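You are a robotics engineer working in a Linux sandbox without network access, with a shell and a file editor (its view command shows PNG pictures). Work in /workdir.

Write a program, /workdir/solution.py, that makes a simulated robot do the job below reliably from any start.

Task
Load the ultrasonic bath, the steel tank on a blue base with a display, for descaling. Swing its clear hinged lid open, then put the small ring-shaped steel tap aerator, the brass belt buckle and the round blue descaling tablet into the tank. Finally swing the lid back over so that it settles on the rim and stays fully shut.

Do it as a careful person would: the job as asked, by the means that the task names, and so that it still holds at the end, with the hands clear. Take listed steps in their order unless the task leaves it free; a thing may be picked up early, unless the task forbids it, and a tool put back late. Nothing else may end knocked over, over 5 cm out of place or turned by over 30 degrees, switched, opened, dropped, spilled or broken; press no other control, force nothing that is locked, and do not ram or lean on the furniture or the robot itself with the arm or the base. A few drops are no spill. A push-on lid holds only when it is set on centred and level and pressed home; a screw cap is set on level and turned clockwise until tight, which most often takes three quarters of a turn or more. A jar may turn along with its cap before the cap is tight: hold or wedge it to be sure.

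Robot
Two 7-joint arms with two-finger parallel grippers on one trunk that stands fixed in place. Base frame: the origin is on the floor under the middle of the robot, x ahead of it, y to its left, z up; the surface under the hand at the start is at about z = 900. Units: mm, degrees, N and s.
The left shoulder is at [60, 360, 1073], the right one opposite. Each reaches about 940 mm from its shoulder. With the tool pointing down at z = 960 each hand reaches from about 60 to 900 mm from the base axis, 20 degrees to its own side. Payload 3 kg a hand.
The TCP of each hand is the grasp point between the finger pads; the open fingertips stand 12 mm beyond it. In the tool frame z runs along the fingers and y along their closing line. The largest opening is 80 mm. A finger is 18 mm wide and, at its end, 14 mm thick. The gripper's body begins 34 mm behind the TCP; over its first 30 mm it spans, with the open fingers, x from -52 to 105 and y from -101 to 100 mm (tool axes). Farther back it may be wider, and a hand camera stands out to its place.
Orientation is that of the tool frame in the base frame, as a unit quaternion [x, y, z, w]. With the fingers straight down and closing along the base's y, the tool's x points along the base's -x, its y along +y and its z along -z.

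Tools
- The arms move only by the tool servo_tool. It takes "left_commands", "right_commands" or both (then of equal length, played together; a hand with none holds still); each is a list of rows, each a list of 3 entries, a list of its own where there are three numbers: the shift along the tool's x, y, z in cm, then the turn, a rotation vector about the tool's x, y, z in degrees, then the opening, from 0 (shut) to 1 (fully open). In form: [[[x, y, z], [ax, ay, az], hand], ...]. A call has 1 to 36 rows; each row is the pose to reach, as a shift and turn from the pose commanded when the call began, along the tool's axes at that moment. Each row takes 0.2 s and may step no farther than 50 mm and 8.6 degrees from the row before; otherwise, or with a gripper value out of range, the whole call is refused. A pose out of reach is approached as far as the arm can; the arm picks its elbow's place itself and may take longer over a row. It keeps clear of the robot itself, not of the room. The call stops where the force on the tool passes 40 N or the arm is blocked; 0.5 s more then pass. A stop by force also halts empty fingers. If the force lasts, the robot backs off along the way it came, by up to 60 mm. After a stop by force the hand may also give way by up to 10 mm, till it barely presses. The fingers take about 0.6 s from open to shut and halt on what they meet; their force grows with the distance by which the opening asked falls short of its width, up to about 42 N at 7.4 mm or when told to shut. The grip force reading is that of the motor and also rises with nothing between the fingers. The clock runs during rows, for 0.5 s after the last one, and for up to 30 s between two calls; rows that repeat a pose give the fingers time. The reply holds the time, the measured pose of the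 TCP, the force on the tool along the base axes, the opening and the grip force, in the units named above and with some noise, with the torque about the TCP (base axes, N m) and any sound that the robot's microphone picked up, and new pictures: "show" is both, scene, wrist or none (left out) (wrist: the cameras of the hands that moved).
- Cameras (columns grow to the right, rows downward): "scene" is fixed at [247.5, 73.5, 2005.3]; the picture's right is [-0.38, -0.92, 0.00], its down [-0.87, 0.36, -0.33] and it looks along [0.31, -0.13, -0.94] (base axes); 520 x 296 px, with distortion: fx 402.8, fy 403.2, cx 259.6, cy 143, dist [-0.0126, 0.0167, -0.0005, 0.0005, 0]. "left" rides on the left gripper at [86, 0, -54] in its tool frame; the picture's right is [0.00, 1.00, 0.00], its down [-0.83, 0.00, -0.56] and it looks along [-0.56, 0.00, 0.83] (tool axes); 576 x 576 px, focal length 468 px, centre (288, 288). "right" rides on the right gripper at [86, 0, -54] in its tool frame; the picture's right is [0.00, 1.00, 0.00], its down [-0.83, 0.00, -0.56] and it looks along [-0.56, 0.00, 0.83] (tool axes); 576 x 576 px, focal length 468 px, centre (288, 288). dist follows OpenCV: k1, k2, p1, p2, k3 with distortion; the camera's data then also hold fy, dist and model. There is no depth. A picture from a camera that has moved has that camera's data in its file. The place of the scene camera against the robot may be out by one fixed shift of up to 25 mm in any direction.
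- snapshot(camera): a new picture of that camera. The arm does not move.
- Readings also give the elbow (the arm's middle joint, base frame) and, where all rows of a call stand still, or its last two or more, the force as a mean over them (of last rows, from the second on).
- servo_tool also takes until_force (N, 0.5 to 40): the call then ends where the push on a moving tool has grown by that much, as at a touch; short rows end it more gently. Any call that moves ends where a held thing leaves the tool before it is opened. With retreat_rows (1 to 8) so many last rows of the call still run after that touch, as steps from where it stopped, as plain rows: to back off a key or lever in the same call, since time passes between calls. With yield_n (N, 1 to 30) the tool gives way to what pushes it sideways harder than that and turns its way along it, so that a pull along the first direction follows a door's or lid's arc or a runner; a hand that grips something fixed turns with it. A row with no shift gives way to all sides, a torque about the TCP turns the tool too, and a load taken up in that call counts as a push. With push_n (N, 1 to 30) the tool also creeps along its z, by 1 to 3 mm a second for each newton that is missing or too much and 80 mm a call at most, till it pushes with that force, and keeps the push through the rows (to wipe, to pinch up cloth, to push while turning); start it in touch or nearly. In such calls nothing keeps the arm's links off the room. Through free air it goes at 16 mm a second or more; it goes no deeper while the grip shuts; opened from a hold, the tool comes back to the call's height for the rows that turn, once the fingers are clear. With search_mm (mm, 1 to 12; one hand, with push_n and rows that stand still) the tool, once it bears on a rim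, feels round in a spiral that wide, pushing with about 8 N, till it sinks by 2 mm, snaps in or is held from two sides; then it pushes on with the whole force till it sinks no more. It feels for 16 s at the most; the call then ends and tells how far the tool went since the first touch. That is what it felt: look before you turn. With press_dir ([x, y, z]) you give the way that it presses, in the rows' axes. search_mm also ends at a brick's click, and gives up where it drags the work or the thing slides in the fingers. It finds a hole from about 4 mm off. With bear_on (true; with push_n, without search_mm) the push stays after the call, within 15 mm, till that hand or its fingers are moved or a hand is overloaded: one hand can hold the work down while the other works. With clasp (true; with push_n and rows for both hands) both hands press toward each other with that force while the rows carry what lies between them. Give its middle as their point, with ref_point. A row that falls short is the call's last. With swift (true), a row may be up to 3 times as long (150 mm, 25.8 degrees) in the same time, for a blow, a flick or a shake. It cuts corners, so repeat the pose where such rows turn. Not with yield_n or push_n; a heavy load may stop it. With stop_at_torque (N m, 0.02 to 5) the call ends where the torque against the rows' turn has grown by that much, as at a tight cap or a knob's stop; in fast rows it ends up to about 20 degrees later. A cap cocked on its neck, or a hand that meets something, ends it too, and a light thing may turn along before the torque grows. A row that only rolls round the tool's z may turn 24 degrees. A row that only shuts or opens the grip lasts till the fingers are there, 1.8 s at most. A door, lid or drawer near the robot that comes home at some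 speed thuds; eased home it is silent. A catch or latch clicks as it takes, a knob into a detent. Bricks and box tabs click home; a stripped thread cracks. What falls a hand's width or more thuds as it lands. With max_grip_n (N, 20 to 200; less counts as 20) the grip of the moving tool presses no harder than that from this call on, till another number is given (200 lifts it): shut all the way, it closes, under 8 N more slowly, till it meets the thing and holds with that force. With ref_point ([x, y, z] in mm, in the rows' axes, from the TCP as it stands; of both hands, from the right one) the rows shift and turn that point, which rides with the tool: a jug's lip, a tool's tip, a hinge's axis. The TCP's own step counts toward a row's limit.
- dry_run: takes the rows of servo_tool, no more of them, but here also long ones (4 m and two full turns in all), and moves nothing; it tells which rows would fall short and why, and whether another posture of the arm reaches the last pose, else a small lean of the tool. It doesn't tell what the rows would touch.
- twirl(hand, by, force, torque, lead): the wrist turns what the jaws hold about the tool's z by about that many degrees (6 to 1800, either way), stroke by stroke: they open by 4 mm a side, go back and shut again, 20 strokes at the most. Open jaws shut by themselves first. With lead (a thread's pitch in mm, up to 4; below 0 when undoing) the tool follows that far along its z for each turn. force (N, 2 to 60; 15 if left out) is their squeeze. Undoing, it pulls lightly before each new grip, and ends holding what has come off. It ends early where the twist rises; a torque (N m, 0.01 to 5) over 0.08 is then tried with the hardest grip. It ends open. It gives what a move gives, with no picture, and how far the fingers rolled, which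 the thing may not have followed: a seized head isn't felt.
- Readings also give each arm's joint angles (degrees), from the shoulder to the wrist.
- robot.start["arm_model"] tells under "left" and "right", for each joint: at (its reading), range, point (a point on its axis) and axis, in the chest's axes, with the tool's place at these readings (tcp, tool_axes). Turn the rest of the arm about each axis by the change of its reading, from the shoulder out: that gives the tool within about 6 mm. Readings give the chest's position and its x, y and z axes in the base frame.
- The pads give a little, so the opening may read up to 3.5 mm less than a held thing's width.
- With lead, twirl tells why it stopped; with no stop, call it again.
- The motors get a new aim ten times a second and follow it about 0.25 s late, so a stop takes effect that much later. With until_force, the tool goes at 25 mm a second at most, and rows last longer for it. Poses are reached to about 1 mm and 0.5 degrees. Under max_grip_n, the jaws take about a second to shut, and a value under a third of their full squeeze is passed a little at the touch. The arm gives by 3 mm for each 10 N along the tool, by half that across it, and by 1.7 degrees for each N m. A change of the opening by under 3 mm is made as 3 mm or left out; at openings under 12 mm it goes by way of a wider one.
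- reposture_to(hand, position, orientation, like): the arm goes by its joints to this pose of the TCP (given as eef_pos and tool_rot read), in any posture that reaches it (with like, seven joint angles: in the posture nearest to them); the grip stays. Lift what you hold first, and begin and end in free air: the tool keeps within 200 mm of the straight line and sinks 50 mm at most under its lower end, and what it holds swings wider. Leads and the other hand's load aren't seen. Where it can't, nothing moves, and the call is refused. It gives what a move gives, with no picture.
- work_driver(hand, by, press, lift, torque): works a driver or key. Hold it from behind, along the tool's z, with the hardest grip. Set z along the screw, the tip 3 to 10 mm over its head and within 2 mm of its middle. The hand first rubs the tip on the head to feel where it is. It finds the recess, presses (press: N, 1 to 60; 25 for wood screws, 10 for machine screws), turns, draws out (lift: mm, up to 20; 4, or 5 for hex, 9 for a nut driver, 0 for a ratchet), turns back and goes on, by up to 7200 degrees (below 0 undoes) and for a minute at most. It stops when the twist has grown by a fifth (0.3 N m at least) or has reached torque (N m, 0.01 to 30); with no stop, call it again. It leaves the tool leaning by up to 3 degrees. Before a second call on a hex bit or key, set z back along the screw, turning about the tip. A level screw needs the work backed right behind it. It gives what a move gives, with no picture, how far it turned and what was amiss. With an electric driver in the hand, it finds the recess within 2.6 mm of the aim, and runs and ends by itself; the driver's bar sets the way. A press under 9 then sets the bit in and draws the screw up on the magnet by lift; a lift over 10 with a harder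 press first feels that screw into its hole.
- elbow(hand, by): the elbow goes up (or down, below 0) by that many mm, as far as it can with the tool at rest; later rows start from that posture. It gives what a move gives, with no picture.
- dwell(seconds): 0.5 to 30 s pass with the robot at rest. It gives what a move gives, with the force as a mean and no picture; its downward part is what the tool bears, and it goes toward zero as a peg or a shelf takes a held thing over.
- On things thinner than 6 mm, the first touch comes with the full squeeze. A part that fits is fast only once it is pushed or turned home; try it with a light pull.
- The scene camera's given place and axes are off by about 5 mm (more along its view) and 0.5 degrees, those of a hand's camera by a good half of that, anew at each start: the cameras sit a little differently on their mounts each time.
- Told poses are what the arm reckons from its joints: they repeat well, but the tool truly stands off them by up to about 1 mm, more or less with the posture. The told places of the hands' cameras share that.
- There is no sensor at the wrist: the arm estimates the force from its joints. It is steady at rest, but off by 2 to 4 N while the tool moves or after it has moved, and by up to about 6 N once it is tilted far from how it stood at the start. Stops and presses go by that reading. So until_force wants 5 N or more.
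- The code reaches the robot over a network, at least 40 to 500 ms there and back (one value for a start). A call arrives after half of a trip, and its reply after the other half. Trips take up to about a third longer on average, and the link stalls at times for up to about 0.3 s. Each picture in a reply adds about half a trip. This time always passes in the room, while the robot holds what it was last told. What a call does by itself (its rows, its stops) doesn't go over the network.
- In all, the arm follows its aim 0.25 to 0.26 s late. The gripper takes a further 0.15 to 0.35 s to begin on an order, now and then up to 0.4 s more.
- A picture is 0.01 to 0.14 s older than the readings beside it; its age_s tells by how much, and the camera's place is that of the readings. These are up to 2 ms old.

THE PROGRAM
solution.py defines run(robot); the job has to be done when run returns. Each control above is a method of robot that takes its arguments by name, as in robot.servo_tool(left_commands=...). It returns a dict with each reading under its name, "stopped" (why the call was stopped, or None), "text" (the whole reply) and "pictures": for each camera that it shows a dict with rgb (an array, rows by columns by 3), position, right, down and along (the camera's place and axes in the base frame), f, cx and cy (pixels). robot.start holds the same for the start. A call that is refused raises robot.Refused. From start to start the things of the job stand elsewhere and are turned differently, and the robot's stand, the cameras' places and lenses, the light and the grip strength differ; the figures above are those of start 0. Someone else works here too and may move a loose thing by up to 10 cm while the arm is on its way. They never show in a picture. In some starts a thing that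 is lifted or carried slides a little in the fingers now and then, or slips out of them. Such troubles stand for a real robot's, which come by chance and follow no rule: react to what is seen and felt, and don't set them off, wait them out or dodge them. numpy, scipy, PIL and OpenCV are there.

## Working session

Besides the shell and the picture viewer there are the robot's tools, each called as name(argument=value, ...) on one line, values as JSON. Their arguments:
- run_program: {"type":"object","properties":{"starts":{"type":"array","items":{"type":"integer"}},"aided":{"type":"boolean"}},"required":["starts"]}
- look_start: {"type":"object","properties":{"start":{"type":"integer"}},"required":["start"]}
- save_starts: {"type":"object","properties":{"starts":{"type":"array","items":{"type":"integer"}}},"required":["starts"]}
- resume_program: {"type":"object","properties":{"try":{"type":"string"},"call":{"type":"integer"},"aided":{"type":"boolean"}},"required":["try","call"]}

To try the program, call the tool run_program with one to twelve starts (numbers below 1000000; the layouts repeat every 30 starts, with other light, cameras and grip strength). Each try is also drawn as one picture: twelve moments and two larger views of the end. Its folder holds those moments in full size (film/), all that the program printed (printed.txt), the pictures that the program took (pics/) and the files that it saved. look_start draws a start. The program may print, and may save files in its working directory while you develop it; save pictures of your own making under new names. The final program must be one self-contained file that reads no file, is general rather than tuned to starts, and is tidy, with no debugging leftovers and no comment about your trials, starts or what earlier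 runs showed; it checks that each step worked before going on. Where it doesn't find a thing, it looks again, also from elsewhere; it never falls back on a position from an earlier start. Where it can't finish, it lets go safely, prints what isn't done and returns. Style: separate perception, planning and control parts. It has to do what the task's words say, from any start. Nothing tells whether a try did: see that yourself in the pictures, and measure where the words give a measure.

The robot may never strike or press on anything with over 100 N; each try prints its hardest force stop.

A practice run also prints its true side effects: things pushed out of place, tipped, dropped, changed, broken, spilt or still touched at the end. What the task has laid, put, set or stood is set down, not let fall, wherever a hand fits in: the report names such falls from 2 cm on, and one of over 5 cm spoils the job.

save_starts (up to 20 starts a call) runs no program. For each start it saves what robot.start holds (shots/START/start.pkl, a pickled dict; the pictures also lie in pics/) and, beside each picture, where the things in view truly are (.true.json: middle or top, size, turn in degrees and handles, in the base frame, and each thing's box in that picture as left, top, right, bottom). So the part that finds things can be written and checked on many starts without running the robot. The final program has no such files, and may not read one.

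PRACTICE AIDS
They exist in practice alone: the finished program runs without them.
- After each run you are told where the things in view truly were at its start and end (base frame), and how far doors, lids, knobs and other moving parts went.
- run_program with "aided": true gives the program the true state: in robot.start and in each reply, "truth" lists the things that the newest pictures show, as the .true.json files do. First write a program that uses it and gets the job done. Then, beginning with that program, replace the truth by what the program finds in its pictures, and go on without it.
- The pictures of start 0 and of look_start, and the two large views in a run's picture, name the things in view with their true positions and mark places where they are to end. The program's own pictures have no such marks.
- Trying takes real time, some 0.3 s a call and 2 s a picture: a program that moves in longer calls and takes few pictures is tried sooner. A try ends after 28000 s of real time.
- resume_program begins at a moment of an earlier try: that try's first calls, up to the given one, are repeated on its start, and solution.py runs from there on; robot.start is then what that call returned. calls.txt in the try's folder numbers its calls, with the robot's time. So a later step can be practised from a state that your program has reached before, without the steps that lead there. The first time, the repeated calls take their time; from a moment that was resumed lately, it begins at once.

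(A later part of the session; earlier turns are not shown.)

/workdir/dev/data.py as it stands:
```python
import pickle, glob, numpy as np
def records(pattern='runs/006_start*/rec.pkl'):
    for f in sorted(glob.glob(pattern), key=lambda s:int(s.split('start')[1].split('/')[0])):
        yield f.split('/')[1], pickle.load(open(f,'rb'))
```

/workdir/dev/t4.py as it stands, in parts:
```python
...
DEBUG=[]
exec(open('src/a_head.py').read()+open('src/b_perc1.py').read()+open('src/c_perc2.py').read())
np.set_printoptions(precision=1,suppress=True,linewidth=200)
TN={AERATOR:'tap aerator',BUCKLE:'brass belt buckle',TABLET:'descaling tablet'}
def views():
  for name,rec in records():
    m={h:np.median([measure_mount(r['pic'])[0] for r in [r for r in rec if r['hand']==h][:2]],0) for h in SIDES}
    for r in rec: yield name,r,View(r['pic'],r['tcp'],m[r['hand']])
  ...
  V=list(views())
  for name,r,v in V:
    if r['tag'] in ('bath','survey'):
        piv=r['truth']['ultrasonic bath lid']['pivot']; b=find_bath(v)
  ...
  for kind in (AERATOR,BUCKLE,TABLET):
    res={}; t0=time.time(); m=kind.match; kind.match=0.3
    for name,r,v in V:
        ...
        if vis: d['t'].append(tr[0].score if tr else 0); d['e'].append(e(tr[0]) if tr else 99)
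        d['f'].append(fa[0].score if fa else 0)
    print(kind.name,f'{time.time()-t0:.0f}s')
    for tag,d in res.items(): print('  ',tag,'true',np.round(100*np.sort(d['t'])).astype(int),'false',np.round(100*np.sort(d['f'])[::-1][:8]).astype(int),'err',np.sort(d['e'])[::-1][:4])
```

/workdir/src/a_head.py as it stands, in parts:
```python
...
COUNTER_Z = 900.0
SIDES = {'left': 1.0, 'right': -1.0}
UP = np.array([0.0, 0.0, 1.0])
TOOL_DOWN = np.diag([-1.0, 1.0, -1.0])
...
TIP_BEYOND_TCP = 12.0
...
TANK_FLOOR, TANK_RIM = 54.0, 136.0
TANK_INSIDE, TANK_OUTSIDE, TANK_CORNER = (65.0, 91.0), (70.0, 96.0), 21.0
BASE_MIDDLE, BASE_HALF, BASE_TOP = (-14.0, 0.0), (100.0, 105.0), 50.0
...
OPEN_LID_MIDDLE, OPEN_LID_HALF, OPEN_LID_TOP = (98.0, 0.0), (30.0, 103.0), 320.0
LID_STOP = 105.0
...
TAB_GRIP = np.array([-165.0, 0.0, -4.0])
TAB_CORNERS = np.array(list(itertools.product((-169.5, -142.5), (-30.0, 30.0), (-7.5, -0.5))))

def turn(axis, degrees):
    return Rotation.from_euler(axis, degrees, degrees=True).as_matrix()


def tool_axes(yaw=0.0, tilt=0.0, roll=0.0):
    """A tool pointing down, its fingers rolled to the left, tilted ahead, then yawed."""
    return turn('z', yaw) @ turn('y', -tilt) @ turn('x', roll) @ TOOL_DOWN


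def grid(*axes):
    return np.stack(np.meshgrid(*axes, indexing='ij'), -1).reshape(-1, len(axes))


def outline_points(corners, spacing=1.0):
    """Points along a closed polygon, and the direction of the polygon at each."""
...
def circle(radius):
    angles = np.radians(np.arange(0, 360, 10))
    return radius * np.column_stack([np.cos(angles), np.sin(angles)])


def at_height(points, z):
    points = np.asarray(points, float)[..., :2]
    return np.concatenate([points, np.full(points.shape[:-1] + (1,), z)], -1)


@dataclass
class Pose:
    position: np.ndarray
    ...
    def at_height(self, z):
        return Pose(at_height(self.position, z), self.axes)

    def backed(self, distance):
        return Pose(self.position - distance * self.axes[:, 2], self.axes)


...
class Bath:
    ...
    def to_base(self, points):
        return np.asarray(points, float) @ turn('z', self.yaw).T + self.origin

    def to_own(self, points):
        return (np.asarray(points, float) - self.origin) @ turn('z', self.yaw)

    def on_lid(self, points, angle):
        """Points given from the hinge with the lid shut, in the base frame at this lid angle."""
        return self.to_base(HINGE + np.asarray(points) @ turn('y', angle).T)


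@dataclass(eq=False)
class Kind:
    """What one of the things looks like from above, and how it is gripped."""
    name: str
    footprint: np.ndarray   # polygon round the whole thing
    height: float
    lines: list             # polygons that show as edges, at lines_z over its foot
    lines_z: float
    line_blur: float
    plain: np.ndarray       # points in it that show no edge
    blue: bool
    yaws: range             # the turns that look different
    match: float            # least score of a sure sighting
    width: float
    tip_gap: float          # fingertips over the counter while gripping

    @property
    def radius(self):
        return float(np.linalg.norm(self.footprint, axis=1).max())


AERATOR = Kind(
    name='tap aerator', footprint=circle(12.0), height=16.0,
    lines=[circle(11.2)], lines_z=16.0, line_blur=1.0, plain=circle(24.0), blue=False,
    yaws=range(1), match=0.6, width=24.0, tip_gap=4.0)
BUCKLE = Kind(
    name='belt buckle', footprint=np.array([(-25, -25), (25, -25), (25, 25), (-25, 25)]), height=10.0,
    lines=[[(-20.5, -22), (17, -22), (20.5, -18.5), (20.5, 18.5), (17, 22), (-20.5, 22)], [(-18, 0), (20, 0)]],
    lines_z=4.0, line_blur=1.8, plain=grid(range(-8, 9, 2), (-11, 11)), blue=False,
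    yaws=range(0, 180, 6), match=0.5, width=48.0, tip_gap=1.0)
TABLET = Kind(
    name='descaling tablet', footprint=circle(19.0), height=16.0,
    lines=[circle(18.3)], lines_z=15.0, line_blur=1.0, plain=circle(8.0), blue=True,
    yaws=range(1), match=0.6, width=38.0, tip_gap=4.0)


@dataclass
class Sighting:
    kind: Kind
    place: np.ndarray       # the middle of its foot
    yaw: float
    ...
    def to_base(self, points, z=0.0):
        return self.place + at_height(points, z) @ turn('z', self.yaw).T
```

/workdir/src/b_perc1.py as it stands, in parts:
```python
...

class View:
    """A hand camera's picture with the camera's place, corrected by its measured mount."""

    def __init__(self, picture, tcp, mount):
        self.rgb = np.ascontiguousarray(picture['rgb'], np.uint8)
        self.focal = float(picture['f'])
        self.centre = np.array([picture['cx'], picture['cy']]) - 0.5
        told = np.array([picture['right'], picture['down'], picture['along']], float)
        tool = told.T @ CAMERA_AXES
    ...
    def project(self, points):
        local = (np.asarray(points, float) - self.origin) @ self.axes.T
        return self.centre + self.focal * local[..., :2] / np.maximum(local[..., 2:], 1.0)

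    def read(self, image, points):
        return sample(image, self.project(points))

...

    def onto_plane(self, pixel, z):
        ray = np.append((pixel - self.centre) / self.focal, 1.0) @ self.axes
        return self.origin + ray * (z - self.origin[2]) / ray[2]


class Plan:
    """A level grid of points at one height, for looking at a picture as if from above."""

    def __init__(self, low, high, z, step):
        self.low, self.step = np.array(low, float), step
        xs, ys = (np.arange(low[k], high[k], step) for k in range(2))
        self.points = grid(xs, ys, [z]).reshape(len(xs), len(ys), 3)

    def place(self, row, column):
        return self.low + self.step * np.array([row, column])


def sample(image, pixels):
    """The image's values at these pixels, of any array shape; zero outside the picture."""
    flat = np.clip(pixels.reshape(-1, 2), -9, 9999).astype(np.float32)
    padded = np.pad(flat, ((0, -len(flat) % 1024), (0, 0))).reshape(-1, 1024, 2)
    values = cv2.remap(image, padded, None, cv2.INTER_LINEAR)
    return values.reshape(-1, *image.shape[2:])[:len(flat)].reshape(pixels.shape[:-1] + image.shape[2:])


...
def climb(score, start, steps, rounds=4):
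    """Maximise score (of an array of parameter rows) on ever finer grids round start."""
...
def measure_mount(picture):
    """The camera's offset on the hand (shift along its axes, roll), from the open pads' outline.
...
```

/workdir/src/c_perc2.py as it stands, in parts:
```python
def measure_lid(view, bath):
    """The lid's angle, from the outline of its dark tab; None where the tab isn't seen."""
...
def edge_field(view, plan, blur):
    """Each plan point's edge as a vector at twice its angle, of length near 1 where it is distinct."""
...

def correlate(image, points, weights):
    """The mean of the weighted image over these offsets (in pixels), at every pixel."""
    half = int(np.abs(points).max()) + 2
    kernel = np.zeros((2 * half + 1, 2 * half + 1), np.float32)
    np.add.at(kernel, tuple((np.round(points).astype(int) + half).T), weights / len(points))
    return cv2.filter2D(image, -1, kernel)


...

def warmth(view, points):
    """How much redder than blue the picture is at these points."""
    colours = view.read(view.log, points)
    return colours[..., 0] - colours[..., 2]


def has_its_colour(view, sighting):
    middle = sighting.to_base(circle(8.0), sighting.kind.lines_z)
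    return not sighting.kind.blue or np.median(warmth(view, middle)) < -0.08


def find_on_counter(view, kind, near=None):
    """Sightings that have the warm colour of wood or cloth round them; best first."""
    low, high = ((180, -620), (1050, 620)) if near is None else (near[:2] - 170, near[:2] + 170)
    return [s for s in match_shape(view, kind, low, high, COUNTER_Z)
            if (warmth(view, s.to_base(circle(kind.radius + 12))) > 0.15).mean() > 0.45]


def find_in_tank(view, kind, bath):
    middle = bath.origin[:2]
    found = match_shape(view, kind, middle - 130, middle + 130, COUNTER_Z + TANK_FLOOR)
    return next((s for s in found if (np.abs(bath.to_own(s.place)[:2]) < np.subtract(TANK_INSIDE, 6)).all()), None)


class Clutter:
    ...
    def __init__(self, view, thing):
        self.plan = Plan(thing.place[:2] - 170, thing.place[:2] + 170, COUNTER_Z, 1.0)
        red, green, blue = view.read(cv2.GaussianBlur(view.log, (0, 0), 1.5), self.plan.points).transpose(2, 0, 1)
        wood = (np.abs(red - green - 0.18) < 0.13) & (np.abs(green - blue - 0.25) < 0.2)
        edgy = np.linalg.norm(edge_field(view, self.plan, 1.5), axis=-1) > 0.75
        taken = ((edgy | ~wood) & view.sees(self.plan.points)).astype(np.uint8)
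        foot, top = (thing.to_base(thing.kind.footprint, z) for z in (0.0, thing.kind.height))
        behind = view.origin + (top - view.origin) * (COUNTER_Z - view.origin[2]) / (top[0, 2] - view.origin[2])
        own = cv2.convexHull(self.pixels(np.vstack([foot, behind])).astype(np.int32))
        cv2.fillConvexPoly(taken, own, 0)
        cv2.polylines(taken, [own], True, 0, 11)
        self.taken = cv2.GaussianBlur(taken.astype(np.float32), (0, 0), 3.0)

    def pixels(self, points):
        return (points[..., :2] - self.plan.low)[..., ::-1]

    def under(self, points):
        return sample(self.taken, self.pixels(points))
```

View /workdir/view/m.jpg

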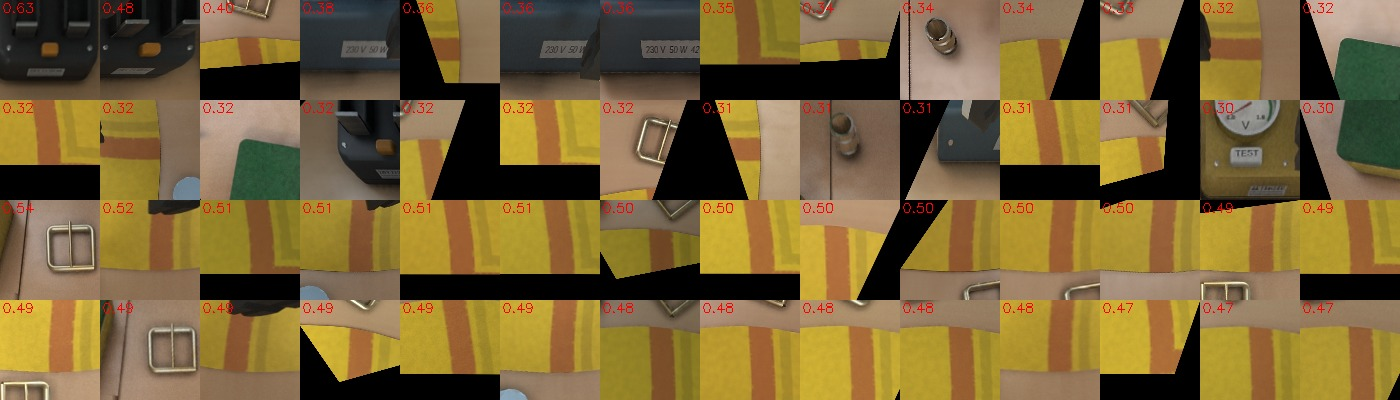

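```bash
cd /workdir && python - <<'E'
s=open('src/a_head.py').read()
a=s.index("@dataclass(eq=False)"); b=s.index("@dataclass\nclass Sighting")
s=s[:a]+'''@dataclass(eq=False)
class Kind:
    """What one of the things looks like from above, and how it is gripped."""
    name: str
    footprint: np.ndarray   # polygon round the whole thing
    height: float
    lines: list             # points and directions of each line that shows as an edge
    lines_z: float
    line_blur: float
    blue: bool
    yaws: range             # the turns that look different
    width: float
    tip_gap: float          # fingertips over the counter while gripping

    @property
    def radius(self):
        return float(np.linalg.norm(self.footprint, axis=1).max())


def quarter_circles(radius):
    return list(zip(*(np.array_split(a, 4) for a in outline_points(circle(radius)))))


def bars(*ends):
    return [outline_points(pair, 2.0) for pair in ends]


AERATOR = Kind(
    name='tap aerator', footprint=circle(12.0), height=16.0,
    lines=quarter_circles(11.2), lines_z=16.0, line_blur=1.0,
    blue=False, yaws=range(1), width=24.0, tip_gap=4.0)
BUCKLE = Kind(
    name='belt buckle', footprint=np.array([(-25, -25), (25, -25), (25, 25), (-25, 25)]), height=10.0,
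    lines=bars(*[[(-16, y), (16, y)] for y in (-22, 0, 22)], *[[(x, -18), (x, 18)] for x in (-20.5, 20.5)]),
    lines_z=4.0, line_blur=1.5,
    blue=False, yaws=range(0, 180, 10), width=48.0, tip_gap=1.0)
TABLET = Kind(
    name='descaling tablet', footprint=circle(19.0), height=16.0,
    lines=quarter_circles(18.3), lines_z=15.0, line_blur=1.0,
    blue=True, yaws=range(1), width=38.0, tip_gap=4.0)


'''+s[b:]
open('src/a_head.py','w').write(s)

s=open('src/b_perc1.py').read()
s=s.replace('''    def place(self, row, column):
        return self.low + self.step * np.array([row, column])
''','''    def place(self, row, column):
        return self.low + self.step * np.array([row, column])

    def pixels(self, points):
        return (points[..., :2] - self.low)[..., ::-1] / self.step
''')
a=s.index('    def onto_plane'); b=s.index('class Plan')
s=s[:a].rstrip()+'\n\n\n'+s[b:]
open('src/b_perc1.py','w').write(s)

s=open('src/c_perc2.py').read()
a=s.index("def correlate"); b=s.index("def warmth")
s=s[:a]+'''def doubled_normals(along):
    """What the edge field holds on lines that run in these directions."""
    x, y = along[..., 0], along[..., 1]
    return np.stack([y * y - x * x, -2 * x * y], -1)


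def correlate_lines(edges, kind, yaw):
    """How well the edges fit the kind's lines on average, with the thing at each plan point."""
    points, along = (np.vstack(parts) @ turn('z', yaw)[:2, :2].T for parts in zip(*kind.lines))
    half = int(np.abs(points).max()) + 2
    kernel = np.zeros((2 * half + 1, 2 * half + 1, 2), np.float32)
    np.add.at(kernel, tuple((np.round(points).astype(int) + half).T), doubled_normals(along) / len(points))
    return sum(cv2.filter2D(edges[..., k], -1, kernel[..., k]) for k in range(2))


def fit_lines(edges, plan, kind, guess):
    """Refine a place and yaw. The score, up to 1, is high only where every line is there."""
    def score(poses):
        turns = turn('z', poses[:, 2:])[:, :2, :2].transpose(0, 2, 1)
        fits = [(sample(edges, plan.pixels(points @ turns + poses[:, None, :2]))
                 * doubled_normals(along @ turns)).sum(-1).mean(-1) for points, along in kind.lines]
        return (np.mean(fits, 0) + np.min(fits, 0)) / 2
    return climb(score, guess, (1.0, 1.0, 2.0 if len(kind.yaws) > 1 else 0.0), 2)


def match_shape(view, kind, low, high, z):
    """The places in this range, on a surface at height z, that may show the kind; best first."""
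    plan = Plan(low, high, z + kind.lines_z, 1.0)
    edges = edge_field(view, plan, kind.line_blur)
    fits = np.array([correlate_lines(edges, kind, yaw) for yaw in kind.yaws])
    best = fits.max(0)
    found = []
    for row, column in np.argwhere((best == cv2.dilate(best, np.ones((25, 25)))) & (best > LIKELY_MATCH)):
        guess = (*plan.place(row, column), kind.yaws[fits[:, row, column].argmax()])
        (x, y, yaw), score = fit_lines(edges, plan, kind, guess)
        found.append(Sighting(kind, np.array([x, y, z]), yaw, score))
    return sorted((s for s in found if s.score > LIKELY_MATCH and has_its_colour(view, s)), key=lambda s: -s.score)


'''+s[b:]
a=s.index("def find_on_counter"); b=s.index("def find_in_tank")
s=s[:a]+'''def lies_in_the_open(view, sighting):
    """Whether the light, warm colour of wood or cloth surrounds it."""
    ring = sighting.to_base(circle(sighting.kind.radius + 12))
    light = view.read(view.gray, ring) > np.percentile(view.gray, 75) - 0.8
    return (light & (warmth(view, ring) > 0.15)).mean() > 0.45


def find_on_counter(view, kind, near=None):
    low, high = ((180, -620), (1050, 620)) if near is None else (near[:2] - 170, near[:2] + 170)
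    return [s for s in match_shape(view, kind, low, high, COUNTER_Z) if lies_in_the_open(view, s)]


'''+s[b:]
s=s.replace('''    def pixels(self, points):
        return (points[..., :2] - self.plan.low)[..., ::-1]

''','').replace('self.pixels(','self.plan.pixels(')
open('src/c_perc2.py','w').write(s)
s=open('src/b_perc1.py').read()
s=s.replace('class View:','LIKELY_MATCH, SURE_MATCH = 0.35, 0.6\n\n\nclass View:',1)
open('src/b_perc1.py','w').write(s)
s=open('dev/t4.py').read()
s=s.replace('; m=kind.match; kind.match=0.3','').replace("  for name,r,v in V:\n    if r['tag'] in ('bath','survey'):","  for name,r,v in V:\n    if 0:")
s=s.replace("d['f'].append(fa[0].score if fa else 0)","d['f'].append(fa[0].score if fa else 0)\n        if tr and kind is BUCKLE: d['fp'].append(abs((tr[0].yaw-t['yaw']+90)%180-90))").replace("[::-1][:4])","[::-1][:4],'yaw',np.sort(d['fp'])[::-1][:3])")
open('dev/t4.py','w').write(s)
E
python dev/t4.py
```

```text
tap aerator 14s
   survey true [74 80 81 81 83 85 85 89 91 93 93] false [49 46 45 44 42 42 41 39] err [4.  3.8 3.5 3. ] yaw []
   look true [82 82 84 85 87 90 90 90 91 92] false [49 49 46 45 43 39 36  0] err [2.5 1.8 1.6 1.5] yaw []
   hover true [78 83 83 84 84 85 86 86 87 90] false [45 45 40  0  0  0  0  0] err [2.1 1.6 1.1 1.1] yaw []
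   other true [79 85 88 90 93 94 94 94] false [52 49 49 48 48 48 47 46] err [2.1 1.4 1.4 1.3] yaw []
belt buckle 65s
   survey true [56 59 64 69 70 71 73 75 75 78 82 87 87 87] false [54 52 51 50 49 49 49 48] err [5.1 4.7 4.6 4.3] yaw [6. 3. 3.]
   other true [58 63 63 65 68 75 76 77 79 85] false [53 50 50 49 47 46 45 44] err [4.9 2.6 2.5 2.4] yaw [3. 3. 3.]
   look true [71 72 74 77 77 83 84 85 87 89] false [48 43 41 39  0  0  0  0] err [3.4 2.5 2.1 2.1] yaw [3. 2. 2.]
   hover true [76 77 77 78 78 81 81 81 83 84] false [49 44 39  0  0  0  0  0] err [3.  2.7 2.7 2.5] yaw [2. 2. 2.]
descaling tablet 15s
   survey true [93 94 94 95 95 95 96 96 96] false [54 41 39 37 37  0  0  0] err [3.8 2.5 2.2 2.1] yaw []
   other true [91] false [36  0  0  0  0  0  0  0] err [3.3] yaw []
   look true [92 93 93 93 93 93 94 94 94 94] false [0 0 0 0 0 0 0 0] err [3.  3.  2.7 2.5] yaw []
   hover true [91 92 92 92 92 92 93 93 93 93] false [0 0 0 0 0 0 0 0] err [7.9 3.  2.5 2.5] yaw []
```

```bash
cd /workdir && cat > dev/t7.py <<'E'
import sys,json; sys.path.insert(0,'dev')
from t4 import *
import t4
from scipy.optimize import minimize
V=list(views())
for kind in (AERATOR,BUCKLE,TABLET):
  for tag in ('look','hover'):
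    E=[]
    for name,r,v in V:
        if r['tag']==tag+' '+TN[kind]:
            t=r['truth'][TN[kind]]; c=np.array(t['centre']); s=find_on_counter(v,kind,c)[0]; e=s.place[:2]-c[:2]
            d=(c-v.origin)[:2]; d/=np.linalg.norm(d)
            if kind is BUCKLE: d=turn('z',t['yaw'])[:2,0]
            E.append([e@d,e@[-d[1],d[0]]])
    E=np.array(E); print(kind.name,tag,np.median(E,0),E.std(0))
def load(n,tcp):
    j=json.load(open(f'runs/005_start0/pics/{n}_left.json')); j['rgb']=cv2.imread(f'runs/005_start0/pics/{n}_left.png')[...,::-1]; return j
m=measure_mount(load('000',0))[0]; print(m)
B=Bath(750,80,0)
W=[(View(load('002',0),[607,80,1087.5],m),B,0),(View(load('076',0),[789.6,80.3,1270.7],m),B,105),(View(load('018',0),[787.9,79.9,1270.2],m),B,105),(View(load('092',0),[561,78.4,1201.4],m),B,0)]
for name,r,v in V:
    if r['tag']=='bath' and len(W)<8: p=r['truth']['ultrasonic bath lid']['pivot']; W.append((v,Bath(p[0]-76,p[1],0),0))
def sc(q,v,bath,angle):
    red=cv2.GaussianBlur(v.log[...,0],(0,0),1.0)
    corners=bath.on_lid(np.array(list(itertools.product(q[:2],(-q[2],q[2]),q[3:5]))),angle)
    hull=cv2.convexHull(v.project(corners).astype(np.float32))[:,0]
    edge,along=outline_points(hull,2.0)
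    outward=along[:,::-1]*[1,-1]*v.focal/np.linalg.norm(corners.mean(0)-v.origin)
    reach=np.array([.5,1.0,2.0])[:,None,None]*outward
    return np.tanh((sample(red,edge+reach)-sample(red,edge-reach))/.35).mean()
q0=[-169.5,-142.5,30,-7.5,-.5]
print([round(float(sc(q0,*w)),2) for w in W])
best,val=climb(lambda Q:np.array([np.mean([sc(q,*w) for w in W]) for q in Q]),q0,(1,1,0.5,1,1),2)
print(best,[round(float(sc(best,*w)),2) for w in W])
for w in W: print(measure_lid(w[0],w[1]),round(float(DEBUG[-1]),2),end=' | ')
t4.TAB_CORNERS=np.array(list(itertools.product(best[:2],(-best[2],best[2]),best[3:5])))
print()
for w in W: print(measure_lid(w[0],w[1]),round(float(DEBUG[-1]),2),end=' | ')
E
python dev/t7.py
```

```text
tap aerator look [0.8 0.3] [0.8 0.6]
tap aerator hover [ 0.7 -0.3] [0.5 0.5]
belt buckle look [-0.2 -1.1] [1.4 1.2]
belt buckle hover [-0.5 -0.8] [1.7 1.2]
descaling tablet look [-2.2 -0. ] [1.  0.6]
descaling tablet hover [-2.5  0.1] [1.8 0.8]
[ 0.5 -2.6  3.1  0. ]
[0.91, 0.26, 0.27, -0.11, 0.23, 0.28, 0.18, 0.08]
[-173.  -146.    29.5   -7.    -0.5] [0.9, 0.92, 0.92, 0.5, 0.79, 0.74, 0.81, 0.82]
0.25 0.91 | 105.5 0.48 | 105.25 0.47 | -1.75 0.78 | -1.25 0.94 | -1.0 0.94 | -1.25 0.93 | -1.5 0.95 | 
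0.25 0.9 | 105.75 0.98 | 105.75 0.98 | -0.25 0.79 | 0.0 0.94 | 0.25 0.94 | 0.0 0.93 | -0.25 0.95 | 
```

```bash
cd /workdir && sed -i 's/(-169.5, -142.5), (-30.0, 30.0), (-7.5, -0.5)/(-173.0, -146.0), (-29.5, 29.5), (-7.0, -0.5)/; s/lines=quarter_circles(18.3), lines_z=15.0/lines=quarter_circles(18.5), lines_z=12.0/' src/a_head.py && cat > src/d_plan.py <<'E'


# ======================================================================================
# Planning
# ======================================================================================

SHOULDER = np.array([60.0, 360.0, 1073.0])
WRIST_BEHIND_TCP, WRIST_OFFSET, ARM_REACH = 207.0, 88.0, 700.0
TRAVEL_Z, HOVER_Z = 1120.0, 985.0
PORCH_X = -70.0         # in the bath's frame; short of it, a hand turns freely beside the open lid
GRIP_PLAY, RELEASE_PLAY = 20.0, 8.0

# Hand, place and tilt of the looks that cover the counter; the first two show most of it.
OVERVIEWS = (
    ('left', (430, 170, 1330), -12), ('right', (430, -200, 1330), -12),
    ('left', (400, 60, 1250), -28), ('right', (400, -250, 1250), -28),
    ('left', (600, 250, 1200), 0), ('right', (600, -220, 1200), 0),
    ('left', (450, 430, 1280), -12), ('right', (450, -450, 1280), -12))


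def box_points(low, high, spacing=5.0):
    axes = [np.linspace(a, b, math.ceil((b - a) / spacing) + 1) for a, b in zip(low, high)]
    points = grid(*axes)
    return points[((points == low) | (points == high)).any(1)]


def hand_points(opening):
    """Points over the hand and the wrist, in the tool frame."""
    gap = opening / 2
    finger = np.vstack([box_points((-9, gap, -12), (9, gap + 14, 8)), box_points((-6, gap, 8), (6, gap + 14, 12)),
                        box_points((-10, gap, -34), (10, gap + 26, -12))])
    camera = outline_points([(102, 0, -55), (115, 0, -74), (91, 0, -89), (32, 0, -100), (78, 0, -70)], 5.0)[0]
    return np.vstack([
        finger, finger * (1, -1, 1), camera + (0, 14, 0), camera, camera - (0, 14, 0),
        box_points((-22, -101, -150), (22, 101, -34), 7.0), box_points((-52, -17, -88), (-22, 17, -44), 7.0),
        *(at_height(circle(48), z) for z in range(-210, -99, 22))])


def within_reach(hand, pose):
    way = pose.backed(WRIST_BEHIND_TCP).position - SHOULDER * (1, SIDES[hand], 1)
    along = way @ pose.axes[:, 2]
    return math.hypot(along, math.sqrt(max(way @ way - along ** 2, 0)) - WRIST_OFFSET) <= ARM_REACH


def leaned_into_reach(hand, pose):
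    """The pose with the wrist leaned back toward the robot as far as its reach calls for."""
    leaned = [Pose(pose.position, turn('y', -tilt) @ pose.axes) for tilt in range(0, 41, 5)]
    return next((p for p in leaned if within_reach(hand, p)), leaned[-1])


def hands_by_nearness(*places):
    return sorted(SIDES, key=lambda hand: max(np.linalg.norm(p - SHOULDER * (1, SIDES[hand], 1)) for p in places))


def room_below(points, bath, margin, contents=()):
    """How far these points can sink before one comes within the margin of the open bath."""
    own = bath.to_own(points)

    def over(middle, half, grow, corner=0.0):
        beyond = np.abs(own[:, :2] - middle) - half + corner
        return np.linalg.norm(beyond.clip(0), axis=1) + beyond.max(1).clip(max=0) - corner < grow

    top = np.zeros(len(own))
    top[over(BASE_MIDDLE, BASE_HALF, margin)] = BASE_TOP + margin
    top[over((0, 0), TANK_OUTSIDE, margin, TANK_CORNER)] = TANK_RIM + margin
    top[over((0, 0), TANK_INSIDE, -margin, TANK_CORNER)] = TANK_FLOOR
    top[over(OPEN_LID_MIDDLE, OPEN_LID_HALF, margin)] = OPEN_LID_TOP
    for thing in contents:
        above = np.linalg.norm(points[:, :2] - thing.place[:2], axis=1) < thing.kind.radius + margin
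        top[above] = top[above].clip(TANK_FLOOR + thing.kind.height)
    return float((own[:, 2] - top).min())


def parked(hand):
    return Pose(np.array([400.0, 340.0 * SIDES[hand], 1250.0]), TOOL_DOWN)


def short_of_lid(bath, pose):
    """The pose at travelling height, drawn back to where the hand may turn."""
    x, y, _ = bath.to_own(pose.position)
    return Pose(at_height(bath.to_base((min(x, PORCH_X), y, 0)), TRAVEL_Z), pose.axes)


def look_at_thing(bath, place):
    return short_of_lid(bath, Pose(np.array([max(place[0] - 75, 270), place[1], 0]), TOOL_DOWN))


def look_at_bath(bath, x, z, tilt=0.0):
    return Pose(bath.to_base((x, 0, z)), tool_axes(bath.yaw, tilt))


def look_into_tank(bath, hand):
    """From the side, so that the front wall hides none of the floor."""
    return Pose(bath.to_base((-50, 12 * SIDES[hand], 235)), tool_axes(bath.yaw - 85 * SIDES[hand]))


def tab_pose(bath, angle, open_tilt):
    """The hand that pinches the tab by its two ends, between which the tab can pivot."""
    tilt = 45.0 + (open_tilt - 45.0) * angle / LID_STOP
    return Pose(bath.on_lid(TAB_GRIP, angle), tool_axes(bath.yaw, tilt)).backed(1.0)


def plan_lid(bath):
    """The hand for the lid, and the least tilt with which it reaches the tab all along its arc."""
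    hand = hands_by_nearness(bath.origin)[0]
    tilts = range(50, 86, 5)
    angles = np.linspace(0, LID_STOP, 8)
    return hand, next((t for t in tilts if all(within_reach(hand, tab_pose(bath, a, t)) for a in angles)), tilts[-1])


def plan_grasps(hand, thing, bath, clutter):
    """Poses for gripping the thing that keep clear of the bath; those over the least clutter first."""
    kind = thing.kind
    shape = hand_points(kind.width + GRIP_PLAY)
    position = thing.place + (TIP_BEYOND_TCP + kind.tip_gap) * UP
    yaws = np.arange(-120, 121, 15) if len(kind.yaws) == 1 else thing.yaw + np.arange(-360, 271, 90)
    ranked = []
    for yaw, tilt in itertools.product(yaws[np.abs(yaws) <= 135], (0, -10, 10, -20, 20)):
        pose = Pose(position, tool_axes(yaw, tilt))
        points = position + shape @ pose.axes.T
        if not within_reach(hand, pose) or room_below(points, bath, 7.0) < -1.0:
            continue
        height, taken = points[:, 2] - COUNTER_Z, clutter.under(points)
        crowding = sum(weight * taken[height < limit].mean() for limit, weight in ((18, 100), (56, 25), (150, 5)))
        snug = room_below(points, bath, 15.0) < -1.0
        ranked.append((crowding + 3 * snug + 0.02 * abs(yaw) + 0.4 * abs(tilt), pose))
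    return [pose for _, pose in sorted(ranked, key=lambda entry: entry[0])]


def plan_deposits(hand, kind, load, bath, contents):
    """Poses that bring the load (points in the tool frame) down onto a free part of the tank's floor.

    The hand is wider than the tank, so it dips in rolled to one side. Best first."""
    shape = np.vstack([load, hand_points(kind.width + RELEASE_PLAY)])
    floor = COUNTER_Z + TANK_FLOOR
    ranked = []
    for x, y, roll, tilt, side in itertools.product(
            (-34, -22, -10, 2), (30, 38, 46, 54), (16, 20, 24, 28), (0, 10, 20), (1, -1)):
        pose = Pose(bath.to_base((x, side * y, 0)), tool_axes(bath.yaw, tilt, side * roll))
        sunk = room_below(pose.position + shape @ pose.axes.T, bath, 3.5, contents)
        pose = pose.at_height(COUNTER_Z - sunk)
        if not within_reach(hand, pose):
            continue
        held = pose.position + load @ pose.axes.T
        gaps = [np.linalg.norm(held.mean(0)[:2] - other.place[:2]) - kind.radius - other.kind.radius
                for other in contents]
        fall = held.mean(0)[2] - kind.height / 2 - floor
        if fall < 45:
            ranked.append((fall + sum(max(0, 8 - gap) for gap in gaps) + 0.1 * tilt - 0.1 * y, pose))
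    return [pose for _, pose in sorted(ranked, key=lambda entry: entry[0])]


def load_points(thing, grasp):
    """Points round the gripped thing, in the tool frame."""
    rim = outline_points(thing.kind.footprint, 4.0)[0]
    points = np.vstack([thing.to_base(rim, z) for z in (0.0, thing.kind.height)])
    return (points - grasp.position) @ grasp.axes
E
cat > dev/t8.py <<'E'
import sys,time; sys.path.insert(0,'dev')
DEBUG=[]
exec(''.join(open('src/'+f).read() for f in ('a_head.py','b_perc1.py','c_perc2.py','d_plan.py')))
np.set_printoptions(precision=1,suppress=True,linewidth=200)
def eul(R):
    M=R@TOOL_DOWN; y,t,r=Rotation.from_matrix(M).as_euler('ZYX',degrees=True); return np.array([y,-t,r])
print(len(hand_points(40)))
for B in (Bath(700,80,0),Bath(750,80,0),Bath(800,80,0),Bath(800,30,0),Bath(800,-20,0)):
  print(B,plan_lid(B))
  for hands in (('left','left','right'),('left','right','right'),('left','left','left'),('right','right','right')):
    cont=[]; s=''
    for h,k in zip(hands,(AERATOR,BUCKLE,TABLET)):
        th=Sighting(k,np.array([500,0,900.]),0,1); g=Pose(th.place+(12+k.tip_gap)*UP,TOOL_DOWN); load=load_points(th,g)
        t0=time.time(); P=plan_deposits(h,k,load,B,cont); dt=time.time()-t0
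        if not P: s+=' none'; continue
        p=P[0]; held=p.position+load@p.axes.T
        s+=f" | {h[0]} {B.to_own(p.position)} {eul(p.axes)[1:]} low {held[:,2].min()-954:.0f} fall {held.mean(0)[2]-k.height/2-954:.0f} n{len(P)}"
        cont.append(Sighting(k,at_height(held.mean(0),954),0,1))
    print(s,f'{dt:.1f}s')
E
python dev/t8.py
```

```text
2688
Bath(x=700, y=80, yaw=0) ('left', 50)
 | l [-22.  -54.   84.6] [ -0. -28.] low 11 fall 16 n224 | l [-22.   38.   84.9] [-0. 20.] low 10 fall 18 n76 | r [  2.  -38.   89.6] [ 10. -20.] low 14 fall 20 n122 0.5s
 | l [-22.  -54.   84.6] [ -0. -28.] low 11 fall 16 n224 | r [-22.   38.   84.9] [-0. 20.] low 10 fall 18 n61 | r [  2.  -38.   89.6] [ 10. -20.] low 14 fall 20 n122 0.4s
 | l [-22.  -54.   84.6] [ -0. -28.] low 11 fall 16 n224 | l [-22.   38.   84.9] [-0. 20.] low 10 fall 18 n76 | l [  2.  -38.   84.9] [ -0. -20.] low 9 fall 15 n152 0.5s
 | r [-22.   54.   84.6] [-0. 28.] low 11 fall 16 n185 | r [-22.  -38.   88.6] [ -0. -16.] low 15 fall 22 n61 | r [ 2.  38.  84.9] [-0. 20.] low 9 fall 15 n122 0.5s
Bath(x=750, y=80, yaw=0) ('left', 50)
 | l [-22.  -54.   84.6] [ -0. -28.] low 11 fall 16 n224 | l [-22.   38.   84.9] [-0. 20.] low 10 fall 18 n76 | r [  2.  -38.   99.2] [ 20. -16.] low 23 fall 30 n58 0.4s
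 | l [-22.  -54.   84.6] [ -0. -28.] low 11 fall 16 n224 | r [-10.   38.   89.6] [10. 20.] low 11 fall 23 n28 | r [  2.  -38.   99.2] [ 20. -16.] low 23 fall 30 n58 0.5s
 | l [-22.  -54.   84.6] [ -0. -28.] low 11 fall 16 n224 | l [-22.   38.   84.9] [-0. 20.] low 10 fall 18 n76 | l [  2.  -38.   84.9] [ -0. -20.] low 9 fall 15 n152 0.5s
 | r [-22.   54.   84.6] [-0. 28.] low 11 fall 16 n95 | r [-10.  -38.   99.2] [ 20. -16.] low 19 fall 33 n28 | r [ 2.  38.  89.6] [10. 20.] low 14 fall 20 n58 0.5s
Bath(x=800, y=80, yaw=0) ('left', 65)
 | l [-22.  -54.   84.6] [ -0. -28.] low 11 fall 16 n175 | l [-34.   38.   90.5] [-0. 16.] low 17 fall 24 n56 | r [-10.   46.  112.4] [20. 28.] low 35 fall 44 n6 0.5s
 | l [-22.  -54.   84.6] [ -0. -28.] low 11 fall 16 n175 | r [-22.  38. 101.] [20. 16.] low 21 fall 35 n2 | r [-22.   46.  103.7] [20. 24.] low 26 fall 35 n6 0.5s
 | l [-22.  -54.   84.6] [ -0. -28.] low 11 fall 16 n175 | l [-34.   38.   90.5] [-0. 16.] low 17 fall 24 n56 | l [  2.  -38.   89.6] [ 10. -20.] low 14 fall 20 n113 0.5s
 | r [-22.   54.  100.5] [20. 24.] low 27 fall 32 n9 | r [-22.  38. 101.] [20. 16.] low 21 fall 35 n2 | r [-22.   30.  111.7] [20. 16.] low 35 fall 42 n6 0.5s
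Bath(x=800, y=30, yaw=0) ('left', 85)
 | l [-22.  -54.   84.6] [ -0. -28.] low 11 fall 16 n125 | l [-10.   38.   93.2] [10. 16.] low 16 fall 27 n38 | r [-10.  -38.   99.2] [ 20. -16.] low 23 fall 30 n30 0.5s
 | l [-22.  -54.   84.6] [ -0. -28.] low 11 fall 16 n125 | r [-22.   38.   95.1] [10. 16.] low 18 fall 28 n15 | r [-10.  -38.   99.2] [ 20. -16.] low 23 fall 30 n30 0.5s
 | l [-22.  -54.   84.6] [ -0. -28.] low 11 fall 16 n125 | l [-10.   38.   93.2] [10. 16.] low 16 fall 27 n38 | l [  2.  -38.   89.6] [ 10. -20.] low 14 fall 20 n77 0.5s
 | r [-22.   54.   91.8] [10. 24.] low 18 fall 23 n51 | r [-10.  -38.   99.2] [ 20. -16.] low 19 fall 33 n15 | r [ 2.  38.  95.7] [20. 20.] low 19 fall 27 n30 0.5s
Bath(x=800, y=-20, yaw=0) ('right', 85)
 | l [-10.  -54.   89.3] [ 10. -28.] low 15 fall 20 n63 | l [-10.   38.   99.2] [20. 16.] low 19 fall 33 n18 | r [-22.  -30.   99.8] [ 10. -16.] low 25 fall 30 n69 0.5s
 | l [-10.  -54.   89.3] [ 10. -28.] low 15 fall 20 n63 | r [-34.   38.   90.5] [-0. 16.] low 17 fall 24 n34 | r [-22.  -30.   99.8] [ 10. -16.] low 25 fall 30 n69 0.5s
 | l [-10.  -54.   89.3] [ 10. -28.] low 15 fall 20 n63 | l [-10.   38.   99.2] [20. 16.] low 19 fall 33 n18 | l [-22.  -30.   99.8] [ 10. -16.] low 25 fall 30 n37 0.5s
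 | r [-22.   54.   84.6] [-0. 28.] low 11 fall 16 n114 | r [-22.  -38.   95.1] [ 10. -16.] low 18 fall 28 n34 | r [ 2.  38.  89.6] [10. 20.] low 14 fall 20 n69 0.5s
```

```bash
cd /workdir && python - <<'E'
s=open('src/a_head.py').read()
s=s.replace("(65.0, 91.0), (70.0, 96.0)","(66.0, 92.0), (70.0, 96.0)")
open('src/a_head.py','w').write(s)
s=open('src/d_plan.py').read()
s=s.replace("207.0, 88.0, 700.0","207.0, 88.0, 710.0")
s=s.replace("GRIP_PLAY, RELEASE_PLAY = 20.0, 8.0\n","GRIP_PLAY, RELEASE_PLAY = 20.0, 8.0\nTANK_SPOTS = {AERATOR: (-34, 52), BUCKLE: (-14, -40), TABLET: (4, 40)}\n")
s=s.replace("TANK_RIM + margin","TANK_RIM + margin / 2")
s=s.replace("(-34, -22, -10, 2), (30, 38, 46, 54), (16, 20, 24, 28), (0, 10, 20), (1, -1)):","range(-34, 3, 9), range(30, 55, 6), range(15, 28, 3), (0, 6, 12, 20), (1, -1)):")
s=s.replace("bath, 3.5, contents)","bath, 3.0, contents)")
s=s.replace("            ranked.append((fall + sum(max(0, 8 - gap) for gap in gaps) + 0.1 * tilt - 0.1 * y, pose))","            astray = math.dist((x, side * y), TANK_SPOTS[kind])\n            ranked.append((fall + sum(max(0, 8 - gap) for gap in gaps) + 0.1 * astray, pose))")
open('src/d_plan.py','w').write(s)
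E
python dev/t8.py
```

```text
2688
Bath(x=700, y=80, yaw=0) ('left', 50)
 | l [-25.   48.   79.5] [-0. 24.] low 6 fall 10 n764 | l [-16. -42.  82.] [ -0. -21.] low 7 fall 16 n354 | r [ 2.  30.  85.7] [-0. 15.] low 11 fall 16 n551 1.3s
 | l [-25.   48.   79.5] [-0. 24.] low 6 fall 10 n764 | r [-16. -42.  82.] [ -0. -21.] low 7 fall 16 n315 | r [ 2.  30.  85.7] [-0. 15.] low 11 fall 16 n551 1.4s
 | l [-25.   48.   79.5] [-0. 24.] low 6 fall 10 n764 | l [-16. -42.  82.] [ -0. -21.] low 7 fall 16 n354 | l [ 2.  30.  85.7] [-0. 15.] low 11 fall 16 n604 1.3s
 | r [-25.   48.   79.5] [-0. 24.] low 6 fall 10 n707 | r [-16. -42.  82.] [ -0. -21.] low 7 fall 16 n315 | r [ 2.  30.  85.7] [-0. 15.] low 11 fall 16 n551 1.3s
Bath(x=750, y=80, yaw=0) ('left', 50)
 | l [-25.   48.   79.5] [-0. 24.] low 6 fall 10 n764 | l [-16. -42.  82.] [ -0. -21.] low 7 fall 16 n354 | r [ 2.  36.  86.6] [ 6. 18.] low 11 fall 17 n334 1.3s
 | l [-25.   48.   79.5] [-0. 24.] low 6 fall 10 n764 | r [-16.  -36.   88.3] [ 12. -18.] low 10 fall 22 n190 | r [ 2.  36.  86.6] [ 6. 18.] low 11 fall 17 n334 1.3s
 | l [-25.   48.   79.5] [-0. 24.] low 6 fall 10 n764 | l [-16. -42.  82.] [ -0. -21.] low 7 fall 16 n354 | l [ 2.  30.  85.7] [-0. 15.] low 11 fall 16 n604 1.3s
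 | r [-25.   48.   79.5] [-0. 24.] low 6 fall 10 n440 | r [-16.  -36.   88.3] [ 12. -18.] low 10 fall 22 n190 | r [ 2.  36.  86.6] [ 6. 18.] low 11 fall 17 n334 1.3s
Bath(x=800, y=80, yaw=0) ('left', 55)
 | l [-25.   48.   79.5] [-0. 24.] low 6 fall 10 n695 | l [-16. -42.  82.] [ -0. -21.] low 7 fall 16 n312 | r [-7.  30.  96.4] [20. 15.] low 20 fall 27 n52 1.3s
 | l [-25.   48.   79.5] [-0. 24.] low 6 fall 10 n695 | r [-7.  30.  96.4] [20. 15.] low 16 fall 30 n26 | r [-25.  -42.  101.5] [ 20. -15.] low 25 fall 32 n52 1.3s
 | l [-25.   48.   79.5] [-0. 24.] low 6 fall 10 n695 | l [-16. -42.  82.] [ -0. -21.] low 7 fall 16 n312 | l [ 2.  30.  88.3] [ 6. 15.] low 14 fall 19 n543 1.4s
 | r [-25.   48.   90.9] [12. 24.] low 17 fall 22 n68 | r [-7.  30.  96.4] [20. 15.] low 16 fall 30 n26 | r [-25.  -42.  101.5] [ 20. -15.] low 25 fall 32 n52 1.3s
Bath(x=800, y=30, yaw=0) ('left', 70)
 | l [-25.   54.   82.9] [ 6. 27.] low 9 fall 14 n545 | l [-16. -42.  82.] [ -0. -21.] low 7 fall 16 n235 | r [ 2. 42. 88.] [12. 21.] low 12 fall 19 n205 1.3s
 | l [-25.   54.   82.9] [ 6. 27.] low 9 fall 14 n545 | r [ -7.  -42.   92.9] [ 20. -21.] low 11 fall 27 n113 | r [ 2. 42. 88.] [12. 21.] low 12 fall 19 n205 1.3s
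 | l [-25.   54.   82.9] [ 6. 27.] low 9 fall 14 n545 | l [-16. -42.  82.] [ -0. -21.] low 7 fall 16 n235 | l [ 2.  30.  91.4] [12. 15.] low 16 fall 22 n417 1.3s
 | r [-16.   48.   82.1] [ 6. 24.] low 9 fall 13 n274 | r [ -7.  -42.   92.9] [ 20. -21.] low 11 fall 27 n113 | r [ 2.  30.  96.4] [20. 15.] low 20 fall 27 n205 1.3s
Bath(x=800, y=-20, yaw=0) ('right', 75)
 | l [-25.  -54.   80.3] [ -0. -27.] low 7 fall 11 n326 | l [-25.   36.   93.2] [12. 15.] low 16 fall 27 n135 | r [  2.  -30.   91.4] [ 12. -15.] low 16 fall 22 n386 1.3s
 | l [-25.  -54.   80.3] [ -0. -27.] low 7 fall 11 n326 | r [-16.   36.   82.6] [-0. 18.] low 8 fall 16 n216 | r [  2.  -30.   91.4] [ 12. -15.] low 16 fall 22 n386 1.3s
 | l [-25.  -54.   80.3] [ -0. -27.] low 7 fall 11 n326 | l [-25.   36.   93.2] [12. 15.] low 16 fall 27 n135 | l [  2.  -30.   91.4] [ 12. -15.] low 16 fall 22 n244 1.3s
 | r [-25.   48.   79.5] [-0. 24.] low 6 fall 10 n504 | r [-25.  -42.   84.6] [  6. -21.] low 7 fall 18 n216 | r [ 2.  30.  88.3] [ 6. 15.] low 14 fall 19 n386 1.3s
```

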